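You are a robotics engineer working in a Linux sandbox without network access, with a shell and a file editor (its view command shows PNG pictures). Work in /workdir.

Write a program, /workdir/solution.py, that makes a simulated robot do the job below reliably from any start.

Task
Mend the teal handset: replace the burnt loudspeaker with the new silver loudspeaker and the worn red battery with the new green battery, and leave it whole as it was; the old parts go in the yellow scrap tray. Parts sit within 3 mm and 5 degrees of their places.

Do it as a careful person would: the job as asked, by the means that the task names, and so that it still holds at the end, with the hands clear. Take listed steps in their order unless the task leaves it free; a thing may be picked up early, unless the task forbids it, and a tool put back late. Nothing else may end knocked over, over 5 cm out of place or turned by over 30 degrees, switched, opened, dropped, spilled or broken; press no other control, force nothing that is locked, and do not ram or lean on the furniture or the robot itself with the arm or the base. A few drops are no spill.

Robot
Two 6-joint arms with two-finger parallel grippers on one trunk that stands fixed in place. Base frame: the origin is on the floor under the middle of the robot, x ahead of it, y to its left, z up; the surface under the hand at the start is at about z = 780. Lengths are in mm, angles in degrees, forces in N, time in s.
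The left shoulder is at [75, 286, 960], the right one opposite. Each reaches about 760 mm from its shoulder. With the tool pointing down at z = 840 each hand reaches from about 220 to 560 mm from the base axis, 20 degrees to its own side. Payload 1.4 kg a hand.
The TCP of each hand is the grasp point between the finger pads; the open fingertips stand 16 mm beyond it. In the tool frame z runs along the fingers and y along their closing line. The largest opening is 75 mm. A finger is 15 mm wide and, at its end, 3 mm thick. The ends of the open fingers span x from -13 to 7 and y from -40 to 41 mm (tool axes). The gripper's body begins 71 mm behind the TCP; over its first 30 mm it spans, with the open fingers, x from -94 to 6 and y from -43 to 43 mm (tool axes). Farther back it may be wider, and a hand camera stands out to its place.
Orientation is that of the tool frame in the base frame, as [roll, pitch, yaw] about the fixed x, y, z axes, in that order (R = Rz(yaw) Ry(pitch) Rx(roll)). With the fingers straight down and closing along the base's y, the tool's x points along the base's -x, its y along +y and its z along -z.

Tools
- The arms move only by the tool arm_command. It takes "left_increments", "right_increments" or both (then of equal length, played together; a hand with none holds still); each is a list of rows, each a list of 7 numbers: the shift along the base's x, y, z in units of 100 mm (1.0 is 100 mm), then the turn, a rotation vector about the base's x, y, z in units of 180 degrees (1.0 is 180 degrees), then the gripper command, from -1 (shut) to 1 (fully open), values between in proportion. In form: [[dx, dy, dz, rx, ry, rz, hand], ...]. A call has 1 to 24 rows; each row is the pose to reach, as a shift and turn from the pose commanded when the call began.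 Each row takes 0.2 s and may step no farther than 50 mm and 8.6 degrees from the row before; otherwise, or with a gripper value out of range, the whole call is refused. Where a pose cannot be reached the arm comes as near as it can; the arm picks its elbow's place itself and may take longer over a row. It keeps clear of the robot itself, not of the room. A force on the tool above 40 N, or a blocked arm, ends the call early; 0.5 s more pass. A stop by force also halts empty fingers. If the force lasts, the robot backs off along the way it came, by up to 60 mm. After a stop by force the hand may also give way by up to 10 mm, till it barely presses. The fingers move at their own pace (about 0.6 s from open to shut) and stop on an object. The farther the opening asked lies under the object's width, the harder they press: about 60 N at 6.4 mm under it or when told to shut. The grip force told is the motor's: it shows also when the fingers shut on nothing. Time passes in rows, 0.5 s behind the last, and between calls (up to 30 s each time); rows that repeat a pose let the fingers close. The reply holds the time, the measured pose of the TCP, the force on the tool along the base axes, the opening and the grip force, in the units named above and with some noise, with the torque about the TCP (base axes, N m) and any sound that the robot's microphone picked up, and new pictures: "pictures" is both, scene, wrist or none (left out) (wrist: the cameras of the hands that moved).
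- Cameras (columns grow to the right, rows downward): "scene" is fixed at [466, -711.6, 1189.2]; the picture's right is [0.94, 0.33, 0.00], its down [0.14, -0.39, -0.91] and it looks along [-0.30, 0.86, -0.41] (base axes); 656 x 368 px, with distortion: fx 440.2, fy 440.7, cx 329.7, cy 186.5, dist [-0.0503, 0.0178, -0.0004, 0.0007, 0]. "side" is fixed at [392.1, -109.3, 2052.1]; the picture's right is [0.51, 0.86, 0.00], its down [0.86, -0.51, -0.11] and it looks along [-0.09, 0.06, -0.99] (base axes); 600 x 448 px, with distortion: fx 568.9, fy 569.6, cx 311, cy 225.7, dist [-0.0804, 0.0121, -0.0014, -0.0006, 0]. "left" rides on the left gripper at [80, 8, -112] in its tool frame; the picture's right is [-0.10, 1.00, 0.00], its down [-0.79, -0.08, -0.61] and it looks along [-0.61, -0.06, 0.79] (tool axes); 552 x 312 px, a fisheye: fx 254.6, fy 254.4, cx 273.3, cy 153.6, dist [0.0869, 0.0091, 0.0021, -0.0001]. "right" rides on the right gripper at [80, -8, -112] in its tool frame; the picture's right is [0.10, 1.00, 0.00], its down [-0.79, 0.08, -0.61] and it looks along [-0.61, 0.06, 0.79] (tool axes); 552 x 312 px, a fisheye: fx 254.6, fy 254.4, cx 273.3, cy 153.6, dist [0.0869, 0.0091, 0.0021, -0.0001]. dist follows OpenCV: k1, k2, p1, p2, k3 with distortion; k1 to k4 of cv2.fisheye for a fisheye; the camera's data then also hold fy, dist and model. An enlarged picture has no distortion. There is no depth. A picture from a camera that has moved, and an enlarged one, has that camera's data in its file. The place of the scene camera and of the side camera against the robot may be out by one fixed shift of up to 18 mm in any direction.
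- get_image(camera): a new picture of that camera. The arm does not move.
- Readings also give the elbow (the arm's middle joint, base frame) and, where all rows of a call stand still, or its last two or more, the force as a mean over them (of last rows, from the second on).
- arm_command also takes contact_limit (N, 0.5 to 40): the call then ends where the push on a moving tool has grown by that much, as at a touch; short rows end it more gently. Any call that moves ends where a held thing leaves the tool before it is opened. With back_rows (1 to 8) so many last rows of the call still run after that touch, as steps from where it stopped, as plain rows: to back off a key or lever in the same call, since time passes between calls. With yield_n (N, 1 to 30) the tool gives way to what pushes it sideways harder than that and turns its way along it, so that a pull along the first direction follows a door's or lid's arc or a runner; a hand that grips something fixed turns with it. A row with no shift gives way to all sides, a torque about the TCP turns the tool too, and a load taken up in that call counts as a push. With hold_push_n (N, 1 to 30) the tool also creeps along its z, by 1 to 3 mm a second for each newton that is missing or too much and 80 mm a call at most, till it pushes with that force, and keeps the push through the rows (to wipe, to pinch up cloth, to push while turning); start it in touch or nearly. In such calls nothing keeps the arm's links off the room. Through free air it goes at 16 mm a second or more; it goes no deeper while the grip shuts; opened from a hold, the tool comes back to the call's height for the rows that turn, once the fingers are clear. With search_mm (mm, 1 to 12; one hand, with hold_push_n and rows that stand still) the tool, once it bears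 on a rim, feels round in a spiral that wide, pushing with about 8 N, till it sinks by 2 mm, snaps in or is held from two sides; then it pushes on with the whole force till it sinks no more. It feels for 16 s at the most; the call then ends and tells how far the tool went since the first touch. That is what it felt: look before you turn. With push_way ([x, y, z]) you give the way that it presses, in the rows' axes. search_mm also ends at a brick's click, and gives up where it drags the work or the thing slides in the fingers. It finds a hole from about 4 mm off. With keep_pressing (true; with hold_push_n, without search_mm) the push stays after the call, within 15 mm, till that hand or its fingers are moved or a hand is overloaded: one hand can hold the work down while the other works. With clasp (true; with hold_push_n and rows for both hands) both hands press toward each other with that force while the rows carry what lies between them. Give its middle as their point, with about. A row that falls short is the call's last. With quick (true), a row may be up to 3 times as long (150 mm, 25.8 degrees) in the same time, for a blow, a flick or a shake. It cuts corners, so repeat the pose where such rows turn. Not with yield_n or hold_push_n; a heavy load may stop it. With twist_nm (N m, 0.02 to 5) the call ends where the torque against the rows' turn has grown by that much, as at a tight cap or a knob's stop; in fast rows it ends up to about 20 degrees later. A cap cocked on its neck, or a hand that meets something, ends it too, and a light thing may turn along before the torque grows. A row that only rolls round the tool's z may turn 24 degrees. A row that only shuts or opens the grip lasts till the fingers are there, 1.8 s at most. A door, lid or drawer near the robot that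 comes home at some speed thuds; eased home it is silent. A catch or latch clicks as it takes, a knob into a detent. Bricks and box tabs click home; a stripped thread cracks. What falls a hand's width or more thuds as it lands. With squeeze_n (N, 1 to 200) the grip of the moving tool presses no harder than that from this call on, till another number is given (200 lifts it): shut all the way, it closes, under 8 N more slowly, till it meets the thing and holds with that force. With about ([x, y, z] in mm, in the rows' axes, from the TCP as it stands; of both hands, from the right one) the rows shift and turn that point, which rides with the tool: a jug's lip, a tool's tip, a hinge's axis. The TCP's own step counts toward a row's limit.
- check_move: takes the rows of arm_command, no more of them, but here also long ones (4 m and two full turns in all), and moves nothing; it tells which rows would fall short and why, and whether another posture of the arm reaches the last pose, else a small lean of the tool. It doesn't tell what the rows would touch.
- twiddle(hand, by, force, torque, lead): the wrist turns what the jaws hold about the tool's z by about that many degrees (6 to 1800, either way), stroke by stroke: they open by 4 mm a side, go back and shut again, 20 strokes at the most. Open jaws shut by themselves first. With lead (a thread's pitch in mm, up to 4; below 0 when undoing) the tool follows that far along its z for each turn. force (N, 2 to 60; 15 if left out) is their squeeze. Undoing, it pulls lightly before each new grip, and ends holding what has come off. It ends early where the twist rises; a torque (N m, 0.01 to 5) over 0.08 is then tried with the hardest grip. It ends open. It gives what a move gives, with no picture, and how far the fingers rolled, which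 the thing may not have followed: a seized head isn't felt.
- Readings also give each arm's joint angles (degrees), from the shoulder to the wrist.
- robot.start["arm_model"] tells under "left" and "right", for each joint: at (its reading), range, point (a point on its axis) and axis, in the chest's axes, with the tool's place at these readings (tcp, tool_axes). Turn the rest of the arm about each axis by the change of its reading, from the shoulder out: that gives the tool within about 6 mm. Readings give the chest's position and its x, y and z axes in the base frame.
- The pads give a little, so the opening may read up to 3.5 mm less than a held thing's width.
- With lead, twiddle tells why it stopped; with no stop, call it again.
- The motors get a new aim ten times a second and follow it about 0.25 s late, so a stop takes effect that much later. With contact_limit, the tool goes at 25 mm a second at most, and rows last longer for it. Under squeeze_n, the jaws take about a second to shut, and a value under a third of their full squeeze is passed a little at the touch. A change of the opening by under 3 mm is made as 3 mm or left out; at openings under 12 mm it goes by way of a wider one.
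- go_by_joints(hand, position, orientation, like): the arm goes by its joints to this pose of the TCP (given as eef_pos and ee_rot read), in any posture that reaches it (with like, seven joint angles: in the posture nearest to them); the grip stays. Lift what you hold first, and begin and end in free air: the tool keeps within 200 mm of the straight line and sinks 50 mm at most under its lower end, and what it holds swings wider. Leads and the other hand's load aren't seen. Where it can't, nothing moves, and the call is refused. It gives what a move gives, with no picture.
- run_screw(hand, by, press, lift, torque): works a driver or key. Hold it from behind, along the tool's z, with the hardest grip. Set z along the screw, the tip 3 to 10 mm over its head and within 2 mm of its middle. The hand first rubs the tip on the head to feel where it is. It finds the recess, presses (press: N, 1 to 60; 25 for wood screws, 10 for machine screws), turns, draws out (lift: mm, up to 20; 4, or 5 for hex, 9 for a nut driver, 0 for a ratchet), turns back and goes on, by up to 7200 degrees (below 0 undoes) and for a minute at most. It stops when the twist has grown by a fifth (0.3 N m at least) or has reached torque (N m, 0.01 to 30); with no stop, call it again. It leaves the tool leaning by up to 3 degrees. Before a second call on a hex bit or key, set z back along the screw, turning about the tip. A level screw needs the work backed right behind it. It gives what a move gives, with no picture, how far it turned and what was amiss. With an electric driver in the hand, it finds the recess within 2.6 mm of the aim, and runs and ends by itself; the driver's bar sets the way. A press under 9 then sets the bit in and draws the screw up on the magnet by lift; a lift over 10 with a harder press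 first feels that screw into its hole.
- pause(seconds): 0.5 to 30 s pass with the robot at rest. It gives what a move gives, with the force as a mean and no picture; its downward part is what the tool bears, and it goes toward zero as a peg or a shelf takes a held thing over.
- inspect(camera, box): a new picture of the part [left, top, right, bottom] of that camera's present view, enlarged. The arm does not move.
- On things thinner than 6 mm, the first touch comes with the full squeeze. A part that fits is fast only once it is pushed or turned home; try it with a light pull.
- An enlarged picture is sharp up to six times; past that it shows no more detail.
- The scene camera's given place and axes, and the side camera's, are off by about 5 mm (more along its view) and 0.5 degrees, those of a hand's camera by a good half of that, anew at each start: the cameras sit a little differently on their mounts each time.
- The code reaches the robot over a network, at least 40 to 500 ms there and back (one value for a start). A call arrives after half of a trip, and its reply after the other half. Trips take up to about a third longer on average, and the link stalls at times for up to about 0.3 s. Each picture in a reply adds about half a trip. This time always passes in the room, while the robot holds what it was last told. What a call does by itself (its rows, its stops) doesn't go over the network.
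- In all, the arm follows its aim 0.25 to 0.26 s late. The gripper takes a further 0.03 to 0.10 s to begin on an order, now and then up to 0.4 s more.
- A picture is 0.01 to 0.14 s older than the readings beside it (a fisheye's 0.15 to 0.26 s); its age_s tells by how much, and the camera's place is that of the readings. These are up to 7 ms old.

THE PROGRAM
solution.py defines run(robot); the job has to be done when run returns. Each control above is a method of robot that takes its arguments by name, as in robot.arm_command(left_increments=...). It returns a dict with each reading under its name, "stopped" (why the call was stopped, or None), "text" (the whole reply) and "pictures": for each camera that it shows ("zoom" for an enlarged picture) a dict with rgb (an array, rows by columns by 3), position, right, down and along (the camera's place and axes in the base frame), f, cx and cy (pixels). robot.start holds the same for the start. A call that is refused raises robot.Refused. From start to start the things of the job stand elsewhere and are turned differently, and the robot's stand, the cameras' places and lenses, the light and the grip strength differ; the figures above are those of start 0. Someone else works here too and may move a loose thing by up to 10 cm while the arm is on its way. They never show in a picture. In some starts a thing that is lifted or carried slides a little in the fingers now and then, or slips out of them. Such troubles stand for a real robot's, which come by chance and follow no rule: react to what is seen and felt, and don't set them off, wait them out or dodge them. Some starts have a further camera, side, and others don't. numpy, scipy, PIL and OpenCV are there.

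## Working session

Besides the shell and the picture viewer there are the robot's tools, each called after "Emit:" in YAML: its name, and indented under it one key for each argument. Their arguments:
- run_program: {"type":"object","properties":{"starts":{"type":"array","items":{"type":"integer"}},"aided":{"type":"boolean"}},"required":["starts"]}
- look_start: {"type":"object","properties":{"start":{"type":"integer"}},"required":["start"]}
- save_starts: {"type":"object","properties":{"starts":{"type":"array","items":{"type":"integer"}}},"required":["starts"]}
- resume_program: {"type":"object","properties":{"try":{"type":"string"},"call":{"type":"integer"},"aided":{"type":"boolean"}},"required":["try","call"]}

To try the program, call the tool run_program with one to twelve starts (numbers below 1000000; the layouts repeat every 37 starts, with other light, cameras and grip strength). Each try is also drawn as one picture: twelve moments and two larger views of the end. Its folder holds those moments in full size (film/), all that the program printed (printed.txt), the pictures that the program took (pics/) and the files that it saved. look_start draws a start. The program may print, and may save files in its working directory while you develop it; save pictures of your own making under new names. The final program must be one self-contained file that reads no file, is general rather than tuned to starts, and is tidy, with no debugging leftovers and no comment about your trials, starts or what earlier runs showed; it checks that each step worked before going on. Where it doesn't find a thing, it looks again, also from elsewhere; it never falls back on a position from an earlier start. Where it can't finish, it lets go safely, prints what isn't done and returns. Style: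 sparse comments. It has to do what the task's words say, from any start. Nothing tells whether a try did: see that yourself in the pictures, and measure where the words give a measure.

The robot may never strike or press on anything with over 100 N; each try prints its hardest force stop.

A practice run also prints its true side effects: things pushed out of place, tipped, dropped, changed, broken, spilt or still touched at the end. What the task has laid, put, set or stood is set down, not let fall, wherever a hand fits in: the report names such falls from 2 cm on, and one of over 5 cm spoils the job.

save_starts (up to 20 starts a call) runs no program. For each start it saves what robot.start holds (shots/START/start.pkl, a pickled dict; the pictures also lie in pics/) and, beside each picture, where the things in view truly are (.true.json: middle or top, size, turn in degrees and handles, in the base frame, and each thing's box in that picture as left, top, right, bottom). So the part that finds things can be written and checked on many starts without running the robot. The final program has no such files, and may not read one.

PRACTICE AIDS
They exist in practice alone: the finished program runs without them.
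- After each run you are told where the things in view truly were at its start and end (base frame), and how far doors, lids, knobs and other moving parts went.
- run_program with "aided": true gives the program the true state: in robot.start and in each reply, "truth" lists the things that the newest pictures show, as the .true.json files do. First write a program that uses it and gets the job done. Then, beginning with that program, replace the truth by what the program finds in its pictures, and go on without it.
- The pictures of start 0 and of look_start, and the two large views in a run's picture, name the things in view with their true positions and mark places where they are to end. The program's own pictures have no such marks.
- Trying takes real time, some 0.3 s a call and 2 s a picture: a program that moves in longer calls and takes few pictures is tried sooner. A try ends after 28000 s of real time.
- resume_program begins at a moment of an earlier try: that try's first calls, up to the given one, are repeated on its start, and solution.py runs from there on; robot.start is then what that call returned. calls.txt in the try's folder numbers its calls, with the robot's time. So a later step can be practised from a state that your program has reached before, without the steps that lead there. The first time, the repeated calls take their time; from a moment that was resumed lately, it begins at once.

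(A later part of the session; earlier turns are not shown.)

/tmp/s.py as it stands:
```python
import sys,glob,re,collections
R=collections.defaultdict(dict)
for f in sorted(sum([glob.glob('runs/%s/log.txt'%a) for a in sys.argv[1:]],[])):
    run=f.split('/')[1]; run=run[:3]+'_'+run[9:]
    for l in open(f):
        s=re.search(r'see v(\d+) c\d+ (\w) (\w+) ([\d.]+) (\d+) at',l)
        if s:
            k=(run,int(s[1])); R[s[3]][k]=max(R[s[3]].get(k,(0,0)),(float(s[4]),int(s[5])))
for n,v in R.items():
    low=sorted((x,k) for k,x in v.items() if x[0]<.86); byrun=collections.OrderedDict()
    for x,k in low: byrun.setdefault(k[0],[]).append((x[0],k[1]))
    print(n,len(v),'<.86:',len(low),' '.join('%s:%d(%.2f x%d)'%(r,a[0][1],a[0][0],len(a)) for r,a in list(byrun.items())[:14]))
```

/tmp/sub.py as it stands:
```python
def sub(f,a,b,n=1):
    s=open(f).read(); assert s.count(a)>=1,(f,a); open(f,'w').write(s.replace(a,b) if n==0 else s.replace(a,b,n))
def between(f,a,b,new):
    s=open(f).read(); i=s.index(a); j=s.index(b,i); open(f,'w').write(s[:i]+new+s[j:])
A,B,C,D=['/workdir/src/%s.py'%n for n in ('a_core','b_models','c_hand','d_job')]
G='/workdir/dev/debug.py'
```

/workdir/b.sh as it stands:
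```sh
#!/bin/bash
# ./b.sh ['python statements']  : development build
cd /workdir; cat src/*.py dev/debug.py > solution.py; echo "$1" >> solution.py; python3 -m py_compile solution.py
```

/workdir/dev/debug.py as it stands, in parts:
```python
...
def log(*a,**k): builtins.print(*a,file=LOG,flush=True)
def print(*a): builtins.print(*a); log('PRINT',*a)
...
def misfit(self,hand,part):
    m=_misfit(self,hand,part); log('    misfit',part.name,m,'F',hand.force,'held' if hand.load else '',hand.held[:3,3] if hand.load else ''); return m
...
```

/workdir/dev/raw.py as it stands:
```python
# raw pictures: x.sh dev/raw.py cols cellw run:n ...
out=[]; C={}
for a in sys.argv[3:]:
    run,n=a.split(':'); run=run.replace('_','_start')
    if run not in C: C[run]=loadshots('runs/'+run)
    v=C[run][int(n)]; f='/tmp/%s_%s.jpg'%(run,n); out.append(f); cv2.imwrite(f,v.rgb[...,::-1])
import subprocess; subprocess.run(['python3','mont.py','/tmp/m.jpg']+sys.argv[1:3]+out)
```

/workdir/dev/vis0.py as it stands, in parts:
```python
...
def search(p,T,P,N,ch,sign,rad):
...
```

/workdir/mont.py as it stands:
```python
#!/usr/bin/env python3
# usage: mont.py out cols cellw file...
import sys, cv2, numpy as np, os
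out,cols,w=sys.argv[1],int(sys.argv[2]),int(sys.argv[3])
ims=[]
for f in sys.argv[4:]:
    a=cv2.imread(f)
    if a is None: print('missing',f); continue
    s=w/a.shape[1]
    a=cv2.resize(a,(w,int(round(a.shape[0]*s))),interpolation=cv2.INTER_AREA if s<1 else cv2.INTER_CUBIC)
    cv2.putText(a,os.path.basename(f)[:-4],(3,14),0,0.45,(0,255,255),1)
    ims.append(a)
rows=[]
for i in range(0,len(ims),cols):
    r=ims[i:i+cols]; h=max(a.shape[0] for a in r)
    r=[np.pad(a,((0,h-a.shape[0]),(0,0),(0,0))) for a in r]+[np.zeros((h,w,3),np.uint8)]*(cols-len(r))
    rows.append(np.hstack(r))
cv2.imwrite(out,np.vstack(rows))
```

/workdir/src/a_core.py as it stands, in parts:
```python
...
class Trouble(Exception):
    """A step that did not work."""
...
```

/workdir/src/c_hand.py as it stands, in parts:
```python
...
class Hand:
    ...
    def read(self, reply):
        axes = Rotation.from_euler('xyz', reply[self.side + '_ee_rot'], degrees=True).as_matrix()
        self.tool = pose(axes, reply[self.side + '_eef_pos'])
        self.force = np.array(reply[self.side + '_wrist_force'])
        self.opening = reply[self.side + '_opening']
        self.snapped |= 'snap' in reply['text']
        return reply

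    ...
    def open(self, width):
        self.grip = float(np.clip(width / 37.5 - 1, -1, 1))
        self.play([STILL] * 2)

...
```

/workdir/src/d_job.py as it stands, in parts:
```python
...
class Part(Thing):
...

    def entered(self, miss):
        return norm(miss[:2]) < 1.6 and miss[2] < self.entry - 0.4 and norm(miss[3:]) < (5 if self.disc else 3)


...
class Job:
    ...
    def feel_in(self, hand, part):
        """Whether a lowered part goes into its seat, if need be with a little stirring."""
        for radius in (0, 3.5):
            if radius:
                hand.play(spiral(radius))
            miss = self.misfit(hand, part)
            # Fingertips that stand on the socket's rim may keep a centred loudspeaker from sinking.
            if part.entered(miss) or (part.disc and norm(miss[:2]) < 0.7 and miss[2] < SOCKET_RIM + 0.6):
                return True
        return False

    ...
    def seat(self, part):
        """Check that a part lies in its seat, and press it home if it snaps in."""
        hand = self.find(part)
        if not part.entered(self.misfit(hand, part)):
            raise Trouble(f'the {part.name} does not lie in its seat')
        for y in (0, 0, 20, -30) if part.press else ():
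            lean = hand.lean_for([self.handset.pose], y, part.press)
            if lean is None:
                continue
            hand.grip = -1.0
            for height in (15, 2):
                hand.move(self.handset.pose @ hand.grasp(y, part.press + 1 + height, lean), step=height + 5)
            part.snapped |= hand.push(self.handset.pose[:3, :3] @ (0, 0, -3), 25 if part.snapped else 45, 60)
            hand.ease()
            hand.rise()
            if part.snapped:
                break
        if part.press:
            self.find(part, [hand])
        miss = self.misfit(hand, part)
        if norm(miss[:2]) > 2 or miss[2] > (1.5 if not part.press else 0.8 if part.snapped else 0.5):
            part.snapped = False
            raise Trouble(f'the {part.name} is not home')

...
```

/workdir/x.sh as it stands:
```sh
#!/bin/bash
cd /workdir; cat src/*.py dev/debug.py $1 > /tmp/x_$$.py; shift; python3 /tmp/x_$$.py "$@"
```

Emit:
run_program:
  starts: [124,125,126,127,128,129,130,131]

```text
start 124: the program ran to its end; ended at 700 s after 657 calls; force stops 0; side effects: none; picture: runs/065_start124/film.png
truly, at the start (base frame, mm): silver loudspeaker middle [538.0, -230.0, 797.0], turned -84.0 degrees; green battery middle [545.0, -288.0, 797.0], turned -84.0 degrees; teal handset middle [460.0, -50.0, 797.0], turned -90.0 degrees; inner frame middle [460.0, -50.0, 805.0], turned -90.0 degrees; teal cover middle [460.0, -50.0, 809.0], turned -90.0 degrees; yellow scrap tray top [455.0, 140.0, 784.0], turned -90.0 degrees; yellow scrap tray middle [455.0, 140.0, 790.0], turned -90.0 degrees; spares block middle [536.0, -266.0, 787.0], turned -84.0 degrees; steel phone holder middle [460.0, -50.0, 789.0], turned -90.0 degrees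; speaker board middle [575.0, -50.0, 781.0], turned -90.0 degrees; soldering iron middle [615.0, 76.0, 811.0], turned 0.0 degrees; iron rest middle [615.0, 85.0, 800.0], turned -90.0 degrees
truly, at the end (base frame, mm): silver loudspeaker middle [458.0, -9.0, 800.0], turned -91.0 degrees; green battery middle [458.0, -61.0, 806.0], turned -90.0 degrees; teal handset middle [458.0, -51.0, 797.0], turned -90.0 degrees; inner frame middle [458.0, -51.0, 805.0], turned -90.0 degrees; teal cover middle [458.0, -51.0, 809.0], turned -90.0 degrees; burnt loudspeaker middle [454.0, 169.0, 787.0], turned -80.0 degrees; worn red battery middle [454.0, 128.0, 787.0], turned -90.0 degrees; yellow scrap tray top [455.0, 140.0, 784.0], turned -90.0 degrees; spares block middle [536.0, -267.0, 787.0], turned -84.0 degrees; iron cord middle [602.0, 348.0, 786.0]; yellow scrap tray middle [455.0, 140.0, 790.0], turned -90.0 degrees
truly, parts that move: top drawer slides from 0 (shut) to 273 (open) mm: 0 at the start, 0 to 0 on the way, 0 at the end
DROP burnt out 0.04
Trouble: the burnt loudspeaker slipped out of the fingers.
DROP cover in 0.12
Trouble: the cover slipped out of the fingers.
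The handset is mended and the old parts are in the scrap tray.

start 125: the program ran to its end; ended at 694 s after 634 calls; force stops 0; side effects: none; picture: runs/065_start125/film.png
truly, at the start (base frame, mm): silver loudspeaker middle [429.0, -60.0, 797.0], turned -103.0 degrees; green battery middle [416.0, -117.0, 797.0], turned -103.0 degrees; teal handset middle [360.0, 100.0, 797.0], turned -90.0 degrees; inner frame middle [360.0, 100.0, 805.0], turned -90.0 degrees; teal cover middle [360.0, 100.0, 809.0], turned -90.0 degrees; yellow scrap tray top [355.0, 290.0, 784.0], turned -90.0 degrees; yellow scrap tray middle [355.0, 290.0, 790.0], turned -90.0 degrees; steel phone holder middle [360.0, 100.0, 789.0], turned -90.0 degrees; soldering iron middle [515.0, 226.0, 811.0], turned 0.0 degrees; iron rest middle [515.0, 235.0, 800.0], turned -90.0 degrees; speaker board middle [475.0, 100.0, 781.0], turned -90.0 degrees; iron cord middle [502.0, 498.0, 786.0]; spares block middle [415.0, -94.0, 787.0], turned -103.0 degrees; brass wool middle [625.0, 200.0, 794.0]; brass wool pot middle [625.0, 200.0, 795.0], turned -90.0 degrees; screw dish middle [645.0, 300.0, 787.0], turned -90.0 degrees
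truly, at the end (base frame, mm): silver loudspeaker middle [360.0, 142.0, 800.0], turned -90.0 degrees; green battery middle [360.0, 90.0, 806.0], turned -90.0 degrees; teal handset middle [360.0, 99.0, 797.0], turned -90.0 degrees; inner frame middle [360.0, 99.0, 805.0], turned -90.0 degrees; teal cover middle [360.0, 99.0, 809.0], turned -90.0 degrees; burnt loudspeaker middle [355.0, 326.0, 787.0], turned -90.0 degrees; worn red battery middle [355.0, 274.0, 787.0], turned -90.0 degrees; yellow scrap tray top [355.0, 290.0, 784.0], turned -90.0 degrees; yellow scrap tray middle [355.0, 290.0, 790.0], turned -90.0 degrees; iron cord middle [502.0, 498.0, 786.0]; soldering iron middle [515.0, 226.0, 811.0], turned 0.0 degrees; iron rest middle [515.0, 235.0, 800.0], turned -90.0 degrees; soldering station middle [638.0, 494.0, 805.0], turned -148.0 degrees; steel phone holder middle [360.0, 99.0, 789.0], turned -90.0 degrees; spares block middle [415.0, -94.0, 787.0], turned -103.0 degrees
truly, parts that move: top drawer slides from 0 (shut) to 273 (open) mm: 0 at the start, 0 to 0 on the way, 0 at the end
DROP inner out 0.86
Trouble: the inner frame slipped out of the fingers.
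DROP cover in 0.6
Trouble: the cover slipped out of the fingers.
The handset is mended and the old parts are in the scrap tray.

start 126: the program ran to its end; ended at 852 s after 623 calls; force stops 0; side effects: none; picture: runs/065_start126/film.png
truly, at the start (base frame, mm): silver loudspeaker middle [537.0, -236.0, 797.0], turned -86.0 degrees; green battery middle [542.0, -294.0, 797.0], turned -86.0 degrees; teal handset middle [460.0, -50.0, 797.0], turned -90.0 degrees; inner frame middle [460.0, -50.0, 805.0], turned -90.0 degrees; teal cover middle [460.0, -50.0, 809.0], turned -90.0 degrees; yellow scrap tray top [455.0, 140.0, 784.0], turned -90.0 degrees; yellow scrap tray middle [455.0, 140.0, 790.0], turned -90.0 degrees; steel phone holder middle [460.0, -50.0, 789.0], turned -90.0 degrees; speaker board middle [575.0, -50.0, 781.0], turned -90.0 degrees; soldering iron middle [615.0, 76.0, 811.0], turned 0.0 degrees; iron rest middle [615.0, 85.0, 800.0], turned -90.0 degrees; spares block middle [534.0, -272.0, 787.0], turned -86.0 degrees
truly, at the end (base frame, mm): silver loudspeaker middle [459.0, -7.0, 800.0], turned -91.0 degrees; green battery middle [459.0, -58.0, 806.0], turned -90.0 degrees; teal handset middle [459.0, -49.0, 797.0], turned -90.0 degrees; inner frame middle [459.0, -49.0, 805.0], turned -90.0 degrees; teal cover middle [459.0, -49.0, 809.0], turned -90.0 degrees; burnt loudspeaker middle [455.0, 178.0, 787.0], turned -91.0 degrees; worn red battery middle [456.0, 124.0, 787.0], turned -90.0 degrees; yellow scrap tray top [455.0, 140.0, 784.0], turned -90.0 degrees; spares block middle [534.0, -272.0, 787.0], turned -86.0 degrees; iron cord middle [602.0, 348.0, 786.0]; yellow scrap tray middle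 [455.0, 140.0, 790.0], turned -90.0 degrees
truly, parts that move: top drawer slides from 0 (shut) to 273 (open) mm: 0 at the start, 0 to 0 on the way, 0 at the end
DROP burnt out -0.62
Trouble: the burnt loudspeaker slipped out of the fingers.
DROP cover in -0.31
Trouble: the cover slipped out of the fingers.
The handset is mended and the old parts are in the scrap tray.

start 127: the program ran to its end; ended at 634 s after 686 calls; force stops 0; side effects: none; picture: runs/065_start127/film.png
truly, at the start (base frame, mm): silver loudspeaker middle [455.0, -215.0, 797.0], turned -67.0 degrees; green battery middle [477.0, -269.0, 797.0], turned -67.0 degrees; teal handset middle [410.0, -50.0, 797.0], turned -90.0 degrees; inner frame middle [410.0, -50.0, 805.0], turned -90.0 degrees; teal cover middle [410.0, -50.0, 809.0], turned -90.0 degrees; yellow scrap tray top [405.0, 140.0, 784.0], turned -90.0 degrees; yellow scrap tray middle [405.0, 140.0, 790.0], turned -90.0 degrees; steel phone holder middle [410.0, -50.0, 789.0], turned -90.0 degrees; soldering iron middle [565.0, 76.0, 811.0], turned 0.0 degrees; speaker board middle [525.0, -50.0, 781.0], turned -90.0 degrees; iron rest middle [565.0, 85.0, 800.0], turned -90.0 degrees; spares block middle [463.0, -251.0, 787.0], turned -67.0 degrees; brass wool middle [675.0, 50.0, 794.0]; brass wool pot middle [675.0, 50.0, 795.0], turned -90.0 degrees
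truly, at the end (base frame, mm): silver loudspeaker middle [427.0, -85.0, 807.0], turned -86.0 degrees; green battery middle [478.0, -269.0, 797.0], turned -67.0 degrees; teal handset middle [410.0, -50.0, 797.0], turned -90.0 degrees; inner frame middle [307.0, 10.0, 786.0], turned -90.0 degrees; teal cover middle [308.0, 146.0, 784.0], turned -90.0 degrees; burnt loudspeaker middle [404.0, 178.0, 787.0], turned -90.0 degrees; worn red battery middle [406.0, 129.0, 787.0], turned -90.0 degrees; yellow scrap tray top [405.0, 140.0, 784.0], turned -90.0 degrees; spares block middle [464.0, -251.0, 787.0], turned -67.0 degrees; iron cord middle [552.0, 348.0, 786.0]; yellow scrap tray middle [405.0, 140.0, 790.0], turned -90.0 degrees; SIM adapter middle [632.0, 373.0, 781.0], turned 4.0 degrees; station heat knob middle [649.0, 364.0, 807.0], turned to -120.0 degrees (shut -120.0, open 120.0); plastic card middle [666.0, 406.0, 780.0], turned -178.0 degrees
truly, parts that move: station heat knob turns from -120 (shut) to 120 (open) degrees: -120 at the start, -120 to -120 on the way, -120 at the end
DROP silver in 0.62
Trouble: the silver loudspeaker slipped out of the fingers.
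Trouble: the silver loudspeaker has been moved.
Trouble: the silver loudspeaker has been moved.
Trouble: the silver loudspeaker was not found.
Trouble: the silver loudspeaker was not found.
Trouble: the silver loudspeaker was not found.
Trouble: the silver loudspeaker was not found.
Trouble: the silver loudspeaker was not found.
Not done: fit the silver loudspeaker; fit the inner frame; fit the green battery; fit the cover.

start 128: the program ran to its end; ended at 671 s after 531 calls; force stops 0; side effects: none; picture: runs/065_start128/film.png
truly, at the start (base frame, mm): silver loudspeaker middle [302.0, -215.0, 797.0], turned -113.0 degrees; green battery middle [279.0, -268.0, 797.0], turned -113.0 degrees; teal handset middle [360.0, -50.0, 797.0], turned -90.0 degrees; inner frame middle [360.0, -50.0, 805.0], turned -90.0 degrees; teal cover middle [360.0, -50.0, 809.0], turned -90.0 degrees; yellow scrap tray top [355.0, 140.0, 784.0], turned -90.0 degrees; spares block middle [282.0, -245.0, 787.0], turned -113.0 degrees; steel phone holder middle [360.0, -50.0, 789.0], turned -90.0 degrees; yellow scrap tray middle [355.0, 140.0, 790.0], turned -90.0 degrees; soldering iron middle [515.0, 76.0, 811.0], turned 0.0 degrees; speaker board middle [475.0, -50.0, 781.0], turned -90.0 degrees; iron rest middle [515.0, 85.0, 800.0], turned -90.0 degrees; brass wool middle [625.0, 50.0, 794.0]; yellow cloth middle [661.0, -284.0, 783.0], its own corners [[580.0, -212.0, 787.0], [590.0, -359.0, 783.0], [737.0, -354.0, 784.0], [724.0, -211.0, 783.0]], 100% lying open; brass wool pot middle [625.0, 50.0, 795.0], turned -90.0 degrees; spare battery middle [672.0, -125.0, 782.0], turned 94.0 degrees
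truly, at the end (base frame, mm): silver loudspeaker middle [359.0, -10.0, 800.0], turned -90.0 degrees; green battery middle [359.0, -61.0, 806.0], turned -90.0 degrees; teal handset middle [359.0, -51.0, 797.0], turned -90.0 degrees; inner frame middle [359.0, -51.0, 805.0], turned -90.0 degrees; teal cover middle [359.0, -51.0, 809.0], turned -90.0 degrees; burnt loudspeaker middle [355.0, 174.0, 790.0], turned -89.0 degrees; worn red battery middle [356.0, 134.0, 787.0], turned -90.0 degrees; yellow scrap tray top [355.0, 140.0, 784.0], turned -90.0 degrees; spares block middle [282.0, -246.0, 787.0], turned -113.0 degrees; iron cord middle [502.0, 348.0, 786.0]; SIM adapter middle [582.0, 373.0, 781.0], turned 4.0 degrees; yellow scrap tray middle [355.0, 140.0, 790.0], turned -90.0 degrees; station heat knob middle [599.0, 364.0, 807.0], turned to -120.0 degrees (shut -120.0, open 120.0); plastic card middle [616.0, 406.0, 780.0], turned -178.0 degrees; sticker film middle [628.0, 454.0, 781.0], turned -166.0 degrees; SIM adapter middle [646.0, 496.0, 780.0], turned -147.0 degrees
truly, parts that move: station heat knob turns from -120 (shut) to 120 (open) degrees: -120 at the start, -120 to -120 on the way, -120 at the end
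DROP inner out -0.35
Trouble: the inner frame slipped out of the fingers.
DROP inner in -0.47
Trouble: the inner frame slipped out of the fingers.
The handset is mended and the old parts are in the scrap tray.

start 129: the program ran to its end; ended at 700 s after 753 calls; force stops 0; side effects: none; picture: runs/065_start129/film.png
truly, at the start (base frame, mm): silver loudspeaker middle [360.0, -82.0, 797.0], turned -118.0 degrees; green battery middle [333.0, -133.0, 797.0], turned -118.0 degrees; teal handset middle [410.0, 100.0, 797.0], turned -90.0 degrees; inner frame middle [410.0, 100.0, 805.0], turned -90.0 degrees; teal cover middle [410.0, 100.0, 809.0], turned -90.0 degrees; yellow scrap tray top [405.0, 290.0, 784.0], turned -90.0 degrees; yellow scrap tray middle [405.0, 290.0, 790.0], turned -90.0 degrees; spares block middle [338.0, -111.0, 787.0], turned -118.0 degrees; steel phone holder middle [410.0, 100.0, 789.0], turned -90.0 degrees; soldering iron middle [565.0, 226.0, 811.0], turned 0.0 degrees; iron rest middle [565.0, 235.0, 800.0], turned -90.0 degrees; speaker board middle [525.0, 100.0, 781.0], turned -90.0 degrees; iron cord middle [552.0, 498.0, 786.0]; brass wool middle [675.0, 200.0, 794.0]; brass wool pot middle [675.0, 200.0, 795.0], turned -90.0 degrees; screw dish middle [695.0, 300.0, 787.0], turned -90.0 degrees
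truly, at the end (base frame, mm): silver loudspeaker middle [410.0, 142.0, 800.0], turned -90.0 degrees; green battery middle [333.0, -133.0, 797.0], turned -118.0 degrees; teal handset middle [410.0, 100.0, 797.0], turned -90.0 degrees; inner frame middle [410.0, 100.0, 806.0], turned -91.0 degrees; teal cover middle [304.0, 298.0, 784.0], turned -90.0 degrees; burnt loudspeaker middle [405.0, 326.0, 787.0], turned -90.0 degrees; worn red battery middle [404.0, 275.0, 787.0], turned -90.0 degrees; yellow scrap tray top [405.0, 290.0, 784.0], turned -90.0 degrees; yellow scrap tray middle [405.0, 290.0, 790.0], turned -90.0 degrees; iron cord middle [552.0, 498.0, 786.0]; spares block middle [338.0, -111.0, 787.0], turned -118.0 degrees; soldering iron middle [565.0, 226.0, 811.0], turned 0.0 degrees; SIM adapter middle [632.0, 523.0, 781.0], turned 4.0 degrees; station heat knob middle [649.0, 514.0, 807.0], turned to -120.0 degrees (shut -120.0, open 120.0); iron rest middle [565.0, 235.0, 800.0], turned -90.0 degrees
truly, parts that move: station heat knob turns from -120 (shut) to 120 (open) degrees: -120 at the start, -120 to -120 on the way, -120 at the end
DROP cover out 0.99
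Trouble: the cover slipped out of the fingers.
Trouble: the inner frame does not lie in its seat.
Trouble: the inner frame does not lie in its seat.
Trouble: the inner frame does not lie in its seat.
Trouble: the inner frame does not lie in its seat.
Trouble: the inner frame does not lie in its seat.
Trouble: the inner frame does not lie in its seat.
Trouble: the inner frame does not lie in its seat.
Trouble: the inner frame does not lie in its seat.
Not done: fit the inner frame; fit the green battery; fit the cover.

start 130: the program ran to its end; ended at 926 s after 934 calls; force stops 0; side effects: none; picture: runs/065_start130/film.png
truly, at the start (base frame, mm): silver loudspeaker middle [343.0, -127.0, 797.0], turned -59.0 degrees; green battery middle [373.0, -177.0, 797.0], turned -59.0 degrees; teal handset middle [410.0, 50.0, 797.0], turned -90.0 degrees; inner frame middle [410.0, 50.0, 805.0], turned -90.0 degrees; teal cover middle [410.0, 50.0, 809.0], turned -90.0 degrees; yellow scrap tray top [405.0, 240.0, 784.0], turned -90.0 degrees; spares block middle [356.0, -161.0, 787.0], turned -59.0 degrees; yellow scrap tray middle [405.0, 240.0, 790.0], turned -90.0 degrees; steel phone holder middle [410.0, 50.0, 789.0], turned -90.0 degrees; soldering iron middle [565.0, 176.0, 811.0], turned 0.0 degrees; speaker board middle [525.0, 50.0, 781.0], turned -90.0 degrees; iron rest middle [565.0, 185.0, 800.0], turned -90.0 degrees; brass wool middle [675.0, 150.0, 794.0]; brass wool pot middle [675.0, 150.0, 795.0], turned -90.0 degrees; iron cord middle [552.0, 448.0, 786.0]
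truly, at the end (base frame, mm): silver loudspeaker middle [410.0, 92.0, 800.0], turned -90.0 degrees; green battery middle [410.0, 41.0, 806.0], turned -90.0 degrees; teal handset middle [410.0, 50.0, 797.0], turned -90.0 degrees; inner frame middle [410.0, 50.0, 805.0], turned -90.0 degrees; teal cover middle [410.0, 50.0, 809.0], turned -90.0 degrees; burnt loudspeaker middle [404.0, 271.0, 787.0], turned -90.0 degrees; worn red battery middle [405.0, 221.0, 787.0], turned -90.0 degrees; yellow scrap tray top [405.0, 240.0, 784.0], turned -90.0 degrees; yellow scrap tray middle [405.0, 240.0, 790.0], turned -90.0 degrees; iron cord middle [552.0, 448.0, 786.0]; spares block middle [356.0, -161.0, 787.0], turned -59.0 degrees; soldering iron middle [565.0, 176.0, 811.0], turned 0.0 degrees
Trouble: the inner frame does not lie in its seat.
Trouble: the inner frame does not lie in its seat.
Trouble: the inner frame does not lie in its seat.
Trouble: the inner frame does not lie in its seat.
Trouble: the inner frame does not lie in its seat.
Trouble: the inner frame does not lie in its seat.
Trouble: the inner frame does not lie in its seat.
DROP green in 0.24
Trouble: the green battery slipped out of the fingers.
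DROP cover in 0.69
Trouble: the cover slipped out of the fingers.
The handset is mended and the old parts are in the scrap tray.

start 131: the program ran to its end; ended at 753 s after 777 calls; force stops 0; side effects: none; picture: runs/065_start131/film.png
truly, at the start (base frame, mm): silver loudspeaker middle [370.0, -158.0, 797.0], turned -69.0 degrees; green battery middle [391.0, -212.0, 797.0], turned -69.0 degrees; teal handset middle [460.0, 0.0, 797.0], turned -90.0 degrees; inner frame middle [460.0, 0.0, 805.0], turned -90.0 degrees; teal cover middle [460.0, 0.0, 809.0], turned -90.0 degrees; yellow scrap tray top [455.0, 190.0, 784.0], turned -90.0 degrees; spares block middle [377.0, -193.0, 787.0], turned -69.0 degrees; yellow scrap tray middle [455.0, 190.0, 790.0], turned -90.0 degrees; steel phone holder middle [460.0, 0.0, 789.0], turned -90.0 degrees; speaker board middle [575.0, 0.0, 781.0], turned -90.0 degrees; soldering iron middle [615.0, 126.0, 811.0], turned 0.0 degrees; iron rest middle [615.0, 135.0, 800.0], turned -90.0 degrees
truly, at the end (base frame, mm): silver loudspeaker middle [460.0, 42.0, 800.0], turned -90.0 degrees; green battery middle [460.0, -9.0, 806.0], turned -90.0 degrees; teal handset middle [460.0, 0.0, 797.0], turned -90.0 degrees; inner frame middle [460.0, 0.0, 805.0], turned -90.0 degrees; teal cover middle [460.0, 0.0, 809.0], turned -90.0 degrees; burnt loudspeaker middle [452.0, 218.0, 787.0], turned -90.0 degrees; worn red battery middle [452.0, 177.0, 787.0], turned -90.0 degrees; yellow scrap tray top [455.0, 190.0, 784.0], turned -90.0 degrees; spares block middle [377.0, -193.0, 787.0], turned -69.0 degrees; iron cord middle [602.0, 398.0, 786.0]; yellow scrap tray middle [455.0, 190.0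, 790.0], turned -90.0 degrees
truly, parts that move: station heat knob turns from -120 (shut) to 120 (open) degrees: -120 at the start, -120 to -120 on the way, -120 at the end
DROP red out -0.58
Trouble: the red battery slipped out of the fingers.
Trouble: the silver loudspeaker does not lie in its seat.
DROP cover in 0.72
Trouble: the cover slipped out of the fingers.
The handset is mended and the old parts are in the scrap tray.
```

```bash
cd /workdir && for s in 129 130; do echo == $s; awk '/^STEP 9/,/^STEP 10/' runs/065_start$s/log.txt | grep "misfit\|PRINT\|\* insert\|\* seat\|\* take\|heard" | cut -c1-130 | head -34; done
```

```text
== 129
  * take c363 inner frame left lean 0 yaw 0
  * insert c384 left inner frame
    misfit inner frame [ 0.93  0.99 11.61  0.5   0.41  0.2 ] F [-1.1  1.6  0.4] held [ 0.04 11.57 27.64]
    misfit inner frame [ 1.07  0.43  5.63  0.06  0.2  -0.16] F [ 0.8 -0.5  1.2] held [ 0.15 11.9  27.62]
    misfit inner frame [ 0.2   0.99  4.56  0.16  0.2  -0.15] F [ 0.  -0.1  1.2] held [ 0.25 11.76 27.77]
    misfit inner frame [ 0.07  0.93  4.68  0.26  0.15 -0.19] F [ 0.2 -0.1 -0.6] held [ 0.22 11.67 27.69]
    misfit inner frame [ 0.36 -0.1   5.31  0.18  0.3  -0.08] F [-0.4  0.1 -0.8] held [ 0.11 11.7  27.49]
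    misfit inner frame [ 0.37  0.52  1.38  0.58  0.28 -0.05] F [ 0.3 -0.4  4.7] held [-0.14 11.66 27.81]
  * seat c412 inner frame
    misfit inner frame [ 0.04  0.18  1.73  0.12 -0.38 -0.16] F [-1.4  1.4  0. ]  
PRINT Trouble: the inner frame does not lie in its seat.
    misfit inner frame [-0.02  0.18  1.61  0.04 -0.46 -0.14] F [-1.4  1.4  0. ]  
  * take c420 inner frame left lean 0 yaw 0
  * insert c446 left inner frame
    misfit inner frame [ 0.78  0.28 12.19  0.18  0.12  0.02] F [ 1.3 -1.5 -0.9] held [-0.   11.75 26.67]
    misfit inner frame [0.55 0.58 5.8  0.1  0.08 0.07] F [-0.4  0.3  0.8] held [ 0.03 11.91 27.07]
    misfit inner frame [0.32 0.57 1.57 0.34 0.22 0.07] F [ 0.2 -0.9  5.7] held [ 0.33 11.78 26.98]
  * seat c462 inner frame
    misfit inner frame [ 0.18  0.37  1.69  0.12 -0.38  0.15] F [ 0.3  0.1 -0.7]  
PRINT Trouble: the inner frame does not lie in its seat.
    misfit inner frame [ 0.15  0.39  1.7   0.12 -0.36  0.14] F [ 0.3  0.1 -0.7]  
  * take c470 inner frame left lean 0 yaw 0
  * insert c489 left inner frame
    misfit inner frame [-1.31 -0.52 11.17  0.3  -0.16 -0.11] F [ 0.2 -0.4 -0.9] held [ 0.05 11.99 27.93]
    misfit inner frame [ 0.41 -0.35  6.08  0.23  0.15  0.02] F [-0.5 -0.2  0.3] held [ 0.18 11.92 27.96]
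    misfit inner frame [ 0.35  0.5   1.28  0.52 -0.15 -0.03] F [-2.  -0.4  5.8] held [ 0.18 12.03 28.5 ]
  * seat c505 inner frame
    misfit inner frame [ 0.02  0.22  1.72  0.11 -0.42 -0.02] F [ 0.4 -0.3 -0.6]  
PRINT Trouble: the inner frame does not lie in its seat.
    misfit inner frame [ 0.04  0.21  1.69  0.08 -0.43 -0.01] F [ 0.4 -0.3 -0.6]  
  * take c513 inner frame left lean 0 yaw 0
  * insert c532 left inner frame
    misfit inner frame [ 0.44 -0.12 12.49  0.33  0.09  0.15] F [ 0.7 -0.5  0.1] held [-0.13 10.82 27.86]
    misfit inner frame [ 1.   -0.26  5.27 -0.12  0.09 -0.09] F [-0.1 -0.5  0. ] held [ 0.04 11.16 27.69]
== 130
  * take c310 inner frame left lean 0 yaw 0
  * insert c331 left inner frame
    misfit inner frame [-0.71  2.1  11.31  0.33  0.37  0.22] F [ 1.2 -1.1 -0.2] held [ 0.29 12.18 27.18]
    misfit inner frame [0.61 1.13 5.96 0.18 0.35 0.22] F [-1.   1.9 -0.5] held [ 0.29 12.24 27.42]
    misfit inner frame [-0.29  1.26  3.4   0.24  0.11 -0.03] F [ 1.7 -0.9 -0.7] held [ 0.35 12.41 27.28]
    misfit inner frame [ 0.47 -0.32  4.63  0.13 -0.   -0.11] F [-0.4  0.3 -0.4] held [ 0.04 12.42 27.37]
    misfit inner frame [ 0.03  0.48  1.18  0.31 -0.27 -0.2 ] F [ 2.5 -1.7  4.7] held [ 0.28 12.33 27.32]
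  * seat c355 inner frame
    misfit inner frame [ 0.1  -0.34  1.66  0.16 -0.21 -0.7 ] F [-0.5  0.3 -1.5]  
PRINT Trouble: the inner frame does not lie in its seat.
    misfit inner frame [ 0.08 -0.35  1.72  0.16 -0.19 -0.7 ] F [-0.5  0.3 -1.5]  
  * take c363 inner frame left lean 0 yaw 0
  * insert c389 left inner frame
    misfit inner frame [-0.3  -0.63 12.46  0.24 -0.15 -0.49] F [-0.3  0.5  1. ] held [ 0.3  11.82 26.87]
    misfit inner frame [ 0.08 -0.74  4.47 -0.08 -0.14 -0.12] F [-0.8 -0.6  0.2] held [ 0.05 11.67 27.16]
    misfit inner frame [ 0.1  -0.59  4.45 -0.21 -0.12 -0.09] F [-0.3  0.3  1.7] held [ 0.07 11.65 27.18]
    misfit inner frame [-0.09  0.5   1.39  0.01 -0.2  -0.08] F [ 0.3 -0.5  4.1] held [ 0.37 11.62 27.12]
  * seat c409 inner frame
    misfit inner frame [ 0.01 -0.25  1.66  0.15 -0.24 -0.82] F [-0.7  0.3 -0.5]  
PRINT Trouble: the inner frame does not lie in its seat.
    misfit inner frame [-0.   -0.24  1.66  0.15 -0.22 -0.83] F [-0.7  0.3 -0.5]  
  * take c417 inner frame left lean 0 yaw 0
  * insert c437 left inner frame
    misfit inner frame [-1.29 -2.12  9.93  0.38 -0.05 -0.56] F [ 0.  -0.8 -0.3] held [ 0.29 11.9  26.23]
    misfit inner frame [-0.73 -0.28  4.34  0.16  0.08 -0.06] F [ 0.8 -0.8  0.8] held [ 0.32 11.9  26.34]
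    misfit inner frame [ 0.59 -1.32  5.01  0.11 -0.07 -0.11] F [-1.6  1.4  0. ] held [ 0.62 12.12 26.14]
    misfit inner frame [-0.46 -0.32  3.55  0.26  0.21 -0.06] F [ 0.2 -0.5  0.2] held [ 0.4  11.97 25.77]
    misfit inner frame [ 0.33  0.31  1.41 -0.02 -0.03  0.02] F [-0.9  1.9  3.4] held [ 0.73 12.02 26.36]
  * seat c462 inner frame
    misfit inner frame [ 0.23  0.29  1.69  0.18 -0.28 -0.02] F [ 0.2 -0.8 -0.4]  
PRINT Trouble: the inner frame does not lie in its seat.
    misfit inner frame [ 0.26  0.32  1.71  0.19 -0.25 -0.01] F [ 0.2 -0.8 -0.4]  
  * take c470 inner frame left lean 0 yaw 0
  * insert c493 left inner frame
```

```bash
cd /workdir && cat > /tmp/seat.py <<'EOF'
import glob,re,collections,numpy as np,sys
np.set_printoptions(precision=2,suppress=True,linewidth=200)
pre=collections.defaultdict(list); post=collections.defaultdict(list); held=collections.defaultdict(list)
for f in sorted(x for g in sys.argv[1].split() for x in glob.glob('runs/%s/log.txt'%g)):
    L=open(f).read().split('\n'); seen=set(); last=None
    for i,l in enumerate(L):
        if l.strip().startswith('misfit') and 'held' in l: last=np.array(re.search(r'\[(.*?)\]',l).group(1).split(),float)
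        if '* seat' in l:
            name=' '.join(l.split()[3:]); M=[]; tr=''
            for m in L[i+1:]:
                if m.startswith('STEP') : break
                if m.startswith('PRINT'): tr=m[15:]; break
                if m.strip().startswith('misfit'): M.append(np.array(re.search(r'\[(.*?)\]',m).group(1).split(),float))
            if M and name not in seen:
                pre[name].append(M[0]); held[name].append(last)
                if tr: print(f[5:17],name,M[0],M[-1],tr)
            if len(M)>1 and not tr: post[name].append(M[-1])
            seen.add(name)
for n in pre:
    for tag,D in (('held',held),('pre',pre),('post',post)):
        A=np.array(D[n]); print(n,tag,len(A),'z',np.percentile(A[:,2],[0,5,25,50,75,95,100]),'xy',np.percentile(np.linalg.norm(A[:,:2],axis=1),[50,95,100]),'rot',np.percentile(np.linalg.norm(A[:,3:],axis=1),[50,100]))
EOF
python3 /tmp/seat.py '051* 052* 056* 060* 064* 065*'
```

```text
052_start79/ green battery [ 0.44  0.04 -0.36 -0.73 -3.07 -0.45] [ 0.44  0.04 -0.36 -0.73 -3.07 -0.45] the green battery does not lie in its seat.
065_start129 inner frame [ 0.04  0.18  1.73  0.12 -0.38 -0.16] [ 0.04  0.18  1.73  0.12 -0.38 -0.16] the inner frame does not lie in its seat.
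065_start130 inner frame [ 0.1  -0.34  1.66  0.16 -0.21 -0.7 ] [ 0.1  -0.34  1.66  0.16 -0.21 -0.7 ] the inner frame does not lie in its seat.
065_start131 silver loudspeaker [-0.01  1.09  0.    9.4  -0.04 -0.37] [-0.01  1.09  0.    9.4  -0.04 -0.37] the silver loudspeaker does not lie in its seat.
silver loudspeaker held 50 z [-0.52 -0.45 -0.28  0.16  0.49  1.35  1.9 ] xy [0.34 0.79 0.9 ] rot [0.3  1.44]
silver loudspeaker pre 50 z [-0.01 -0.01  0.   -0.    0.   -0.    0.01] xy [0.33 0.53 1.09] rot [0.58 9.41]
silver loudspeaker post 50 z [-0.01 -0.01  0.    0.    0.   -0.    0.01] xy [0.33 0.53 0.57] rot [0.59 1.5 ]
inner frame held 50 z [0.86 0.94 1.08 1.18 1.35 1.51 1.59] xy [0.39 0.59 1.57] rot [0.29 0.93]
inner frame pre 50 z [0.71 0.95 1.1  1.21 1.35 1.56 1.73] xy [0.24 0.49 1.52] rot [0.38 0.97]
inner frame post 49 z [-0.43 -0.28 -0.09  0.03  0.18  0.33  0.47] xy [0.1  0.27 1.67] rot [0.36 0.76]
green battery held 49 z [1.56 1.9  3.24 4.05 4.96 5.92 6.11] xy [0.49 0.75 0.78] rot [0.26 1.54]
green battery pre 49 z [-1.43 -1.18 -0.75 -0.56 -0.36 -0.05  0.26] xy [0.55 1.   1.06] rot [0.53 3.19]
green battery post 48 z [-1.54 -1.14 -0.72 -0.49 -0.3  -0.07  0.12] xy [0.58 1.03 1.08] rot [0.49 1.73]
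cover held 48 z [1.33 1.75 2.32 3.09 3.93 4.98 6.5 ] xy [0.32 0.54 1.16] rot [0.28 0.87]
cover pre 48 z [-0.11  0.97  1.15  1.25  1.36  1.47  1.82] xy [0.25 0.48 0.53] rot [0.31 0.61]
cover post 48 z [-0.23 -0.2  -0.06  0.02  0.1   0.24  0.67] xy [0.11 0.36 0.95] rot [0.35 0.7 ]
```

```bash
cd /workdir && awk '/^STEP 8/,/^STEP 9/' runs/065_start131/log.txt | grep "misfit\|PRINT\|\* insert\|\* seat\|\* take\|heard\|gauge\|SOUND" | cut -c1-130 | head -24; awk '/DROP/,0' runs/065_start127/log.txt | grep -v pause | awk '{ if ($1=="see") { if ($2!=last && $6>0.7) print; last=$2 } else if ($1 !~ /^c[0-9]/) print }' | cut -c1-150 | head -24
```

```text
  * take c277 silver loudspeaker right lean 0 yaw 0
  * take c307 silver loudspeaker left lean 8 yaw 0
    SOUNDED silver loudspeaker left 2.63
  * insert c352 left silver loudspeaker
  * gauge c352 left silver loudspeaker
    misfit silver loudspeaker [-2.88 -3.07 13.59 -0.07 -0.37  0.  ] F [-1.2 -0.3 -0.2] held [-0.09 40.78 23.19]
    misfit silver loudspeaker [-5.78 -0.89  3.95 -0.11 -0.1  -0.06] F [ 2.6 -2.4 -1.1] held [-0.16 40.81 23.25]
    misfit silver loudspeaker [-3.97 -0.13  2.04 -0.02 -0.32 -0.01] F [0.4 0.5 0.1] held [-0.02 40.6  23.37]
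    misfit silver loudspeaker [-3.65 -0.15  7.55  0.12 -0.19 -0.  ] F [ 1.9 -0.4 -0.8] held [-0.14 40.52 23.21]
    misfit silver loudspeaker [ 0.54 -0.53 12.62 -0.18  0.07 -0.02] F [-1.3 -0.3  0.9] held [-0.15 40.41 23.47]
    misfit silver loudspeaker [ 1.74 -0.36  6.85 -0.14  0.07  0.09] F [-0.9 -0.2  0.9] held [-0.1  40.61 23.29]
    misfit silver loudspeaker [ 1.56 -0.17  5.44 -0.2   0.05  0.13] F [-0.5  0.7  0.7] held [ 0.08 40.63 23.12]
    misfit silver loudspeaker [ 0.9   0.24  4.49 -0.2   0.17  0.14] F [ 1.3 -0.6  0.1] held [ 0.01 40.69 23.19]
    misfit silver loudspeaker [0.67 0.79 3.63 0.13 0.03 0.12] F [ 2.6 -0.5 -1.7] held [-0.   40.63 23.15]
    misfit silver loudspeaker [-0.03  0.75  0.5   1.44 -0.01  0.1 ] F [ 0.6 -1.1  3.2] held [-0.15 41.07 23.25]
  * seat c397 silver loudspeaker
    misfit silver loudspeaker [-0.01  1.09  0.    9.4  -0.04 -0.37] F [ 1.1 -0.7 -0.7]  
PRINT Trouble: the silver loudspeaker does not lie in its seat.
    misfit silver loudspeaker [-0.1   3.15  0.    8.34  0.03 -0.69] F [3.5 2.1 0.5]  
  * take c412 silver loudspeaker right lean 8 yaw 0
  * take c444 silver loudspeaker left lean 6 yaw 0
    SOUNDED silver loudspeaker left 2.79
  * insert c488 left silver loudspeaker
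  * gauge c488 left silver loudspeaker
DROP ('silver', 'in') 0.62
PRINT Trouble: the silver loudspeaker slipped out of the fingers.
  * let_go c250
  * install c252 silver loudspeaker
  * take c252 silver loudspeaker right lean 0 yaw 0
  * find c252 silver loudspeaker 
PRINT Trouble: the silver loudspeaker has been moved.
  * let_go c259
  * install c259 silver loudspeaker
  * take c259 silver loudspeaker left lean 0 yaw 0
  * find c259 silver loudspeaker 
PRINT Trouble: the silver loudspeaker has been moved.
  * let_go c337
  * install c337 silver loudspeaker
  * take c337 silver loudspeaker right lean 0 yaw 0
  * find c337 silver loudspeaker 
PRINT Trouble: the silver loudspeaker was not found.
  * let_go c410
  * install c410 silver loudspeaker
  * take c410 silver loudspeaker right lean 0 yaw 0
  * find c410 silver loudspeaker 
PRINT Trouble: the silver loudspeaker was not found.
  * let_go c479
  * install c479 silver loudspeaker
```

```bash
cd /workdir && python3 - <<'EOF'
exec(open('/tmp/sub.py').read())
sub(D,'''    def entered(self, miss):
        return norm(miss[:2]) < 1.6 and miss[2] < self.entry - 0.4 and norm(miss[3:]) < (5 if self.disc else 3)
''','''    def entered(self, miss, margin=0.4):
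        return norm(miss[:2]) < 1.6 and miss[2] < self.entry - margin and norm(miss[3:]) < (4 if self.disc else 3)
''')
sub(D,'''        for radius in (0, 3.5):
            if radius:''','''        for radius, margin in ((0, 0.4), (3.5, 0)):
            if radius:''')
sub(D,"if part.entered(miss) or (part.disc and","if part.entered(miss, margin) or (part.disc and")
sub(D,"if not part.entered(self.misfit(hand, part)):\n            raise Trouble(f'the {part.name} does not lie","if not part.entered(self.misfit(hand, part), margin=-0.3):\n            raise Trouble(f'the {part.name} does not lie")
EOF
for f in runs/0*/log.txt; do if ! grep -q "^DROP" $f; then grep -B12 "slipped out" $f | grep "left the tool" | sed "s|^ *|${f:5:12} |" | cut -c1-100 | tr '\n' ' '; grep "slipped out" $f | cut -c19-40 | tr '\n' ';' ; grep -q "slipped out" $f && echo; fi; done; python3 - <<'EOF'
import cv2,glob
f=sorted(glob.glob('/workdir/runs/065_start127/pics/*zoom*.png')); print(len(f))
EOF
grep -A14 "^DROP" runs/065_start127/log.txt | grep see | head -3 | cut -c1-120
```

```text
064_start115 c405 r t511 n4 [ 0.8  0.2 33.2] -> [ 293.8 -281.    64.3] F [ 0.3 -0.6 -1.3] op 0.0 q13  green battery slipped;
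064_start118 c446 r t532 n4 [ 0.  -0.3 31.6] -> [ 396.2 -188.1   65.4] F [ 1.7 -0.3 -1.2] op 0.0 q10  green battery slipped;
236
      see v49 c255 r silver_loudspeaker 0.34 19 at [ 426.38 -113.64   20.32] [0.15 0.43 6.74] moved [ -1.05 -19.01  14.5
      see v49 c255 r silver_loudspeaker 0.46 44 at [ 424.05 -103.05  -19.41] [ 0.03 -0.1   6.74] moved [ -2.12  -8.22 -2
      see v49 c255 r silver_loudspeaker 0.34 19 at [ 426.38 -113.64   20.32] [  -0.65    0.22 -173.26] moved [ 1.05 19.0
```

```bash
cd /workdir && grep -l "slipped out" runs/*/printed.txt | xargs grep -L DROP | while read f; do echo $f $(grep slipped $f | cut -c10-40); done; grep -c "" runs/065_start127/log.txt; grep -n "see v" runs/065_start127/log.txt | awk '$3 ~ /v(49|5[0-9])$/ && $3!=l {print $3,$4,$5,$7,$10,$11,$12; l=$3}' | tr '\n' ';'; ./x.sh dev/raw.py 4 400 065_127:49 065_127:50 065_127:51 065_127:52
```

```text
runs/064_start115/printed.txt the green battery slipped out o
runs/064_start118/printed.txt the green battery slipped out o
1830
v49 c255 r 0.34 [ 426.38 -113.64;v51 c257 r 0.32 [ 406.69 -149.37;v52 c258 r 0.07 [541.96 -23.63 3.51];v53 c259 r 0.21 [ 271.64 -169.39;v54 c264 l 0.09 [ 230.15 -183.86;v56 c266 l 0.48 [ 401.71 -165.18;v57 c267 l 0.11 [ 238.2 -217.11;v58 c268 l 0.04 [ 258.16 -142.65;v59 c274 l 0.36 [ 397.02 -151.53;
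```

View /tmp/m.jpg

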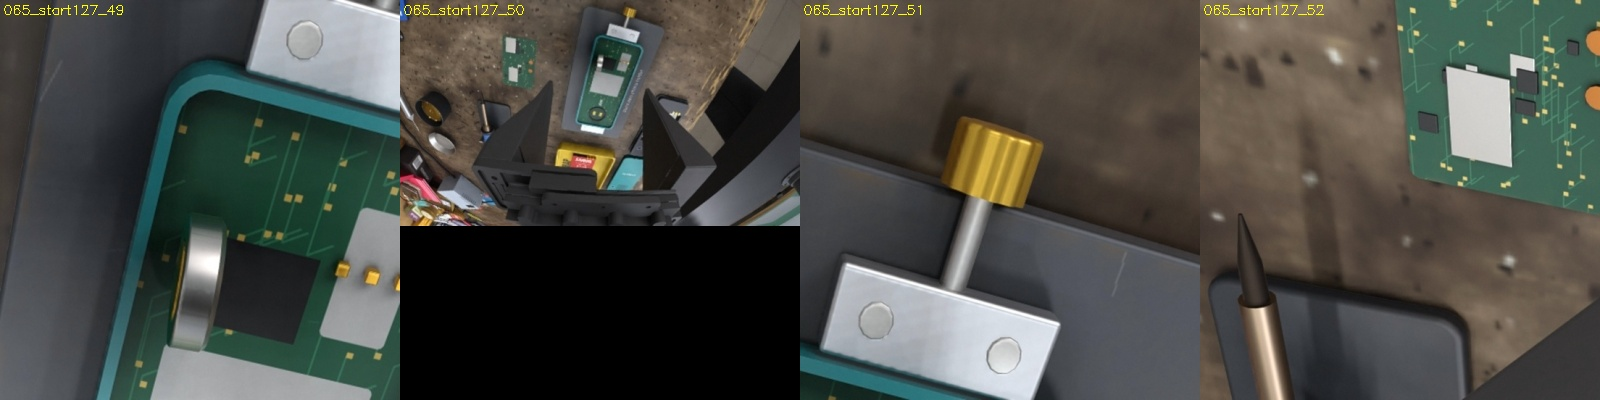

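```bash
cd /workdir && ./b.sh 'TRIES=6'
```

```text
(no output)
```

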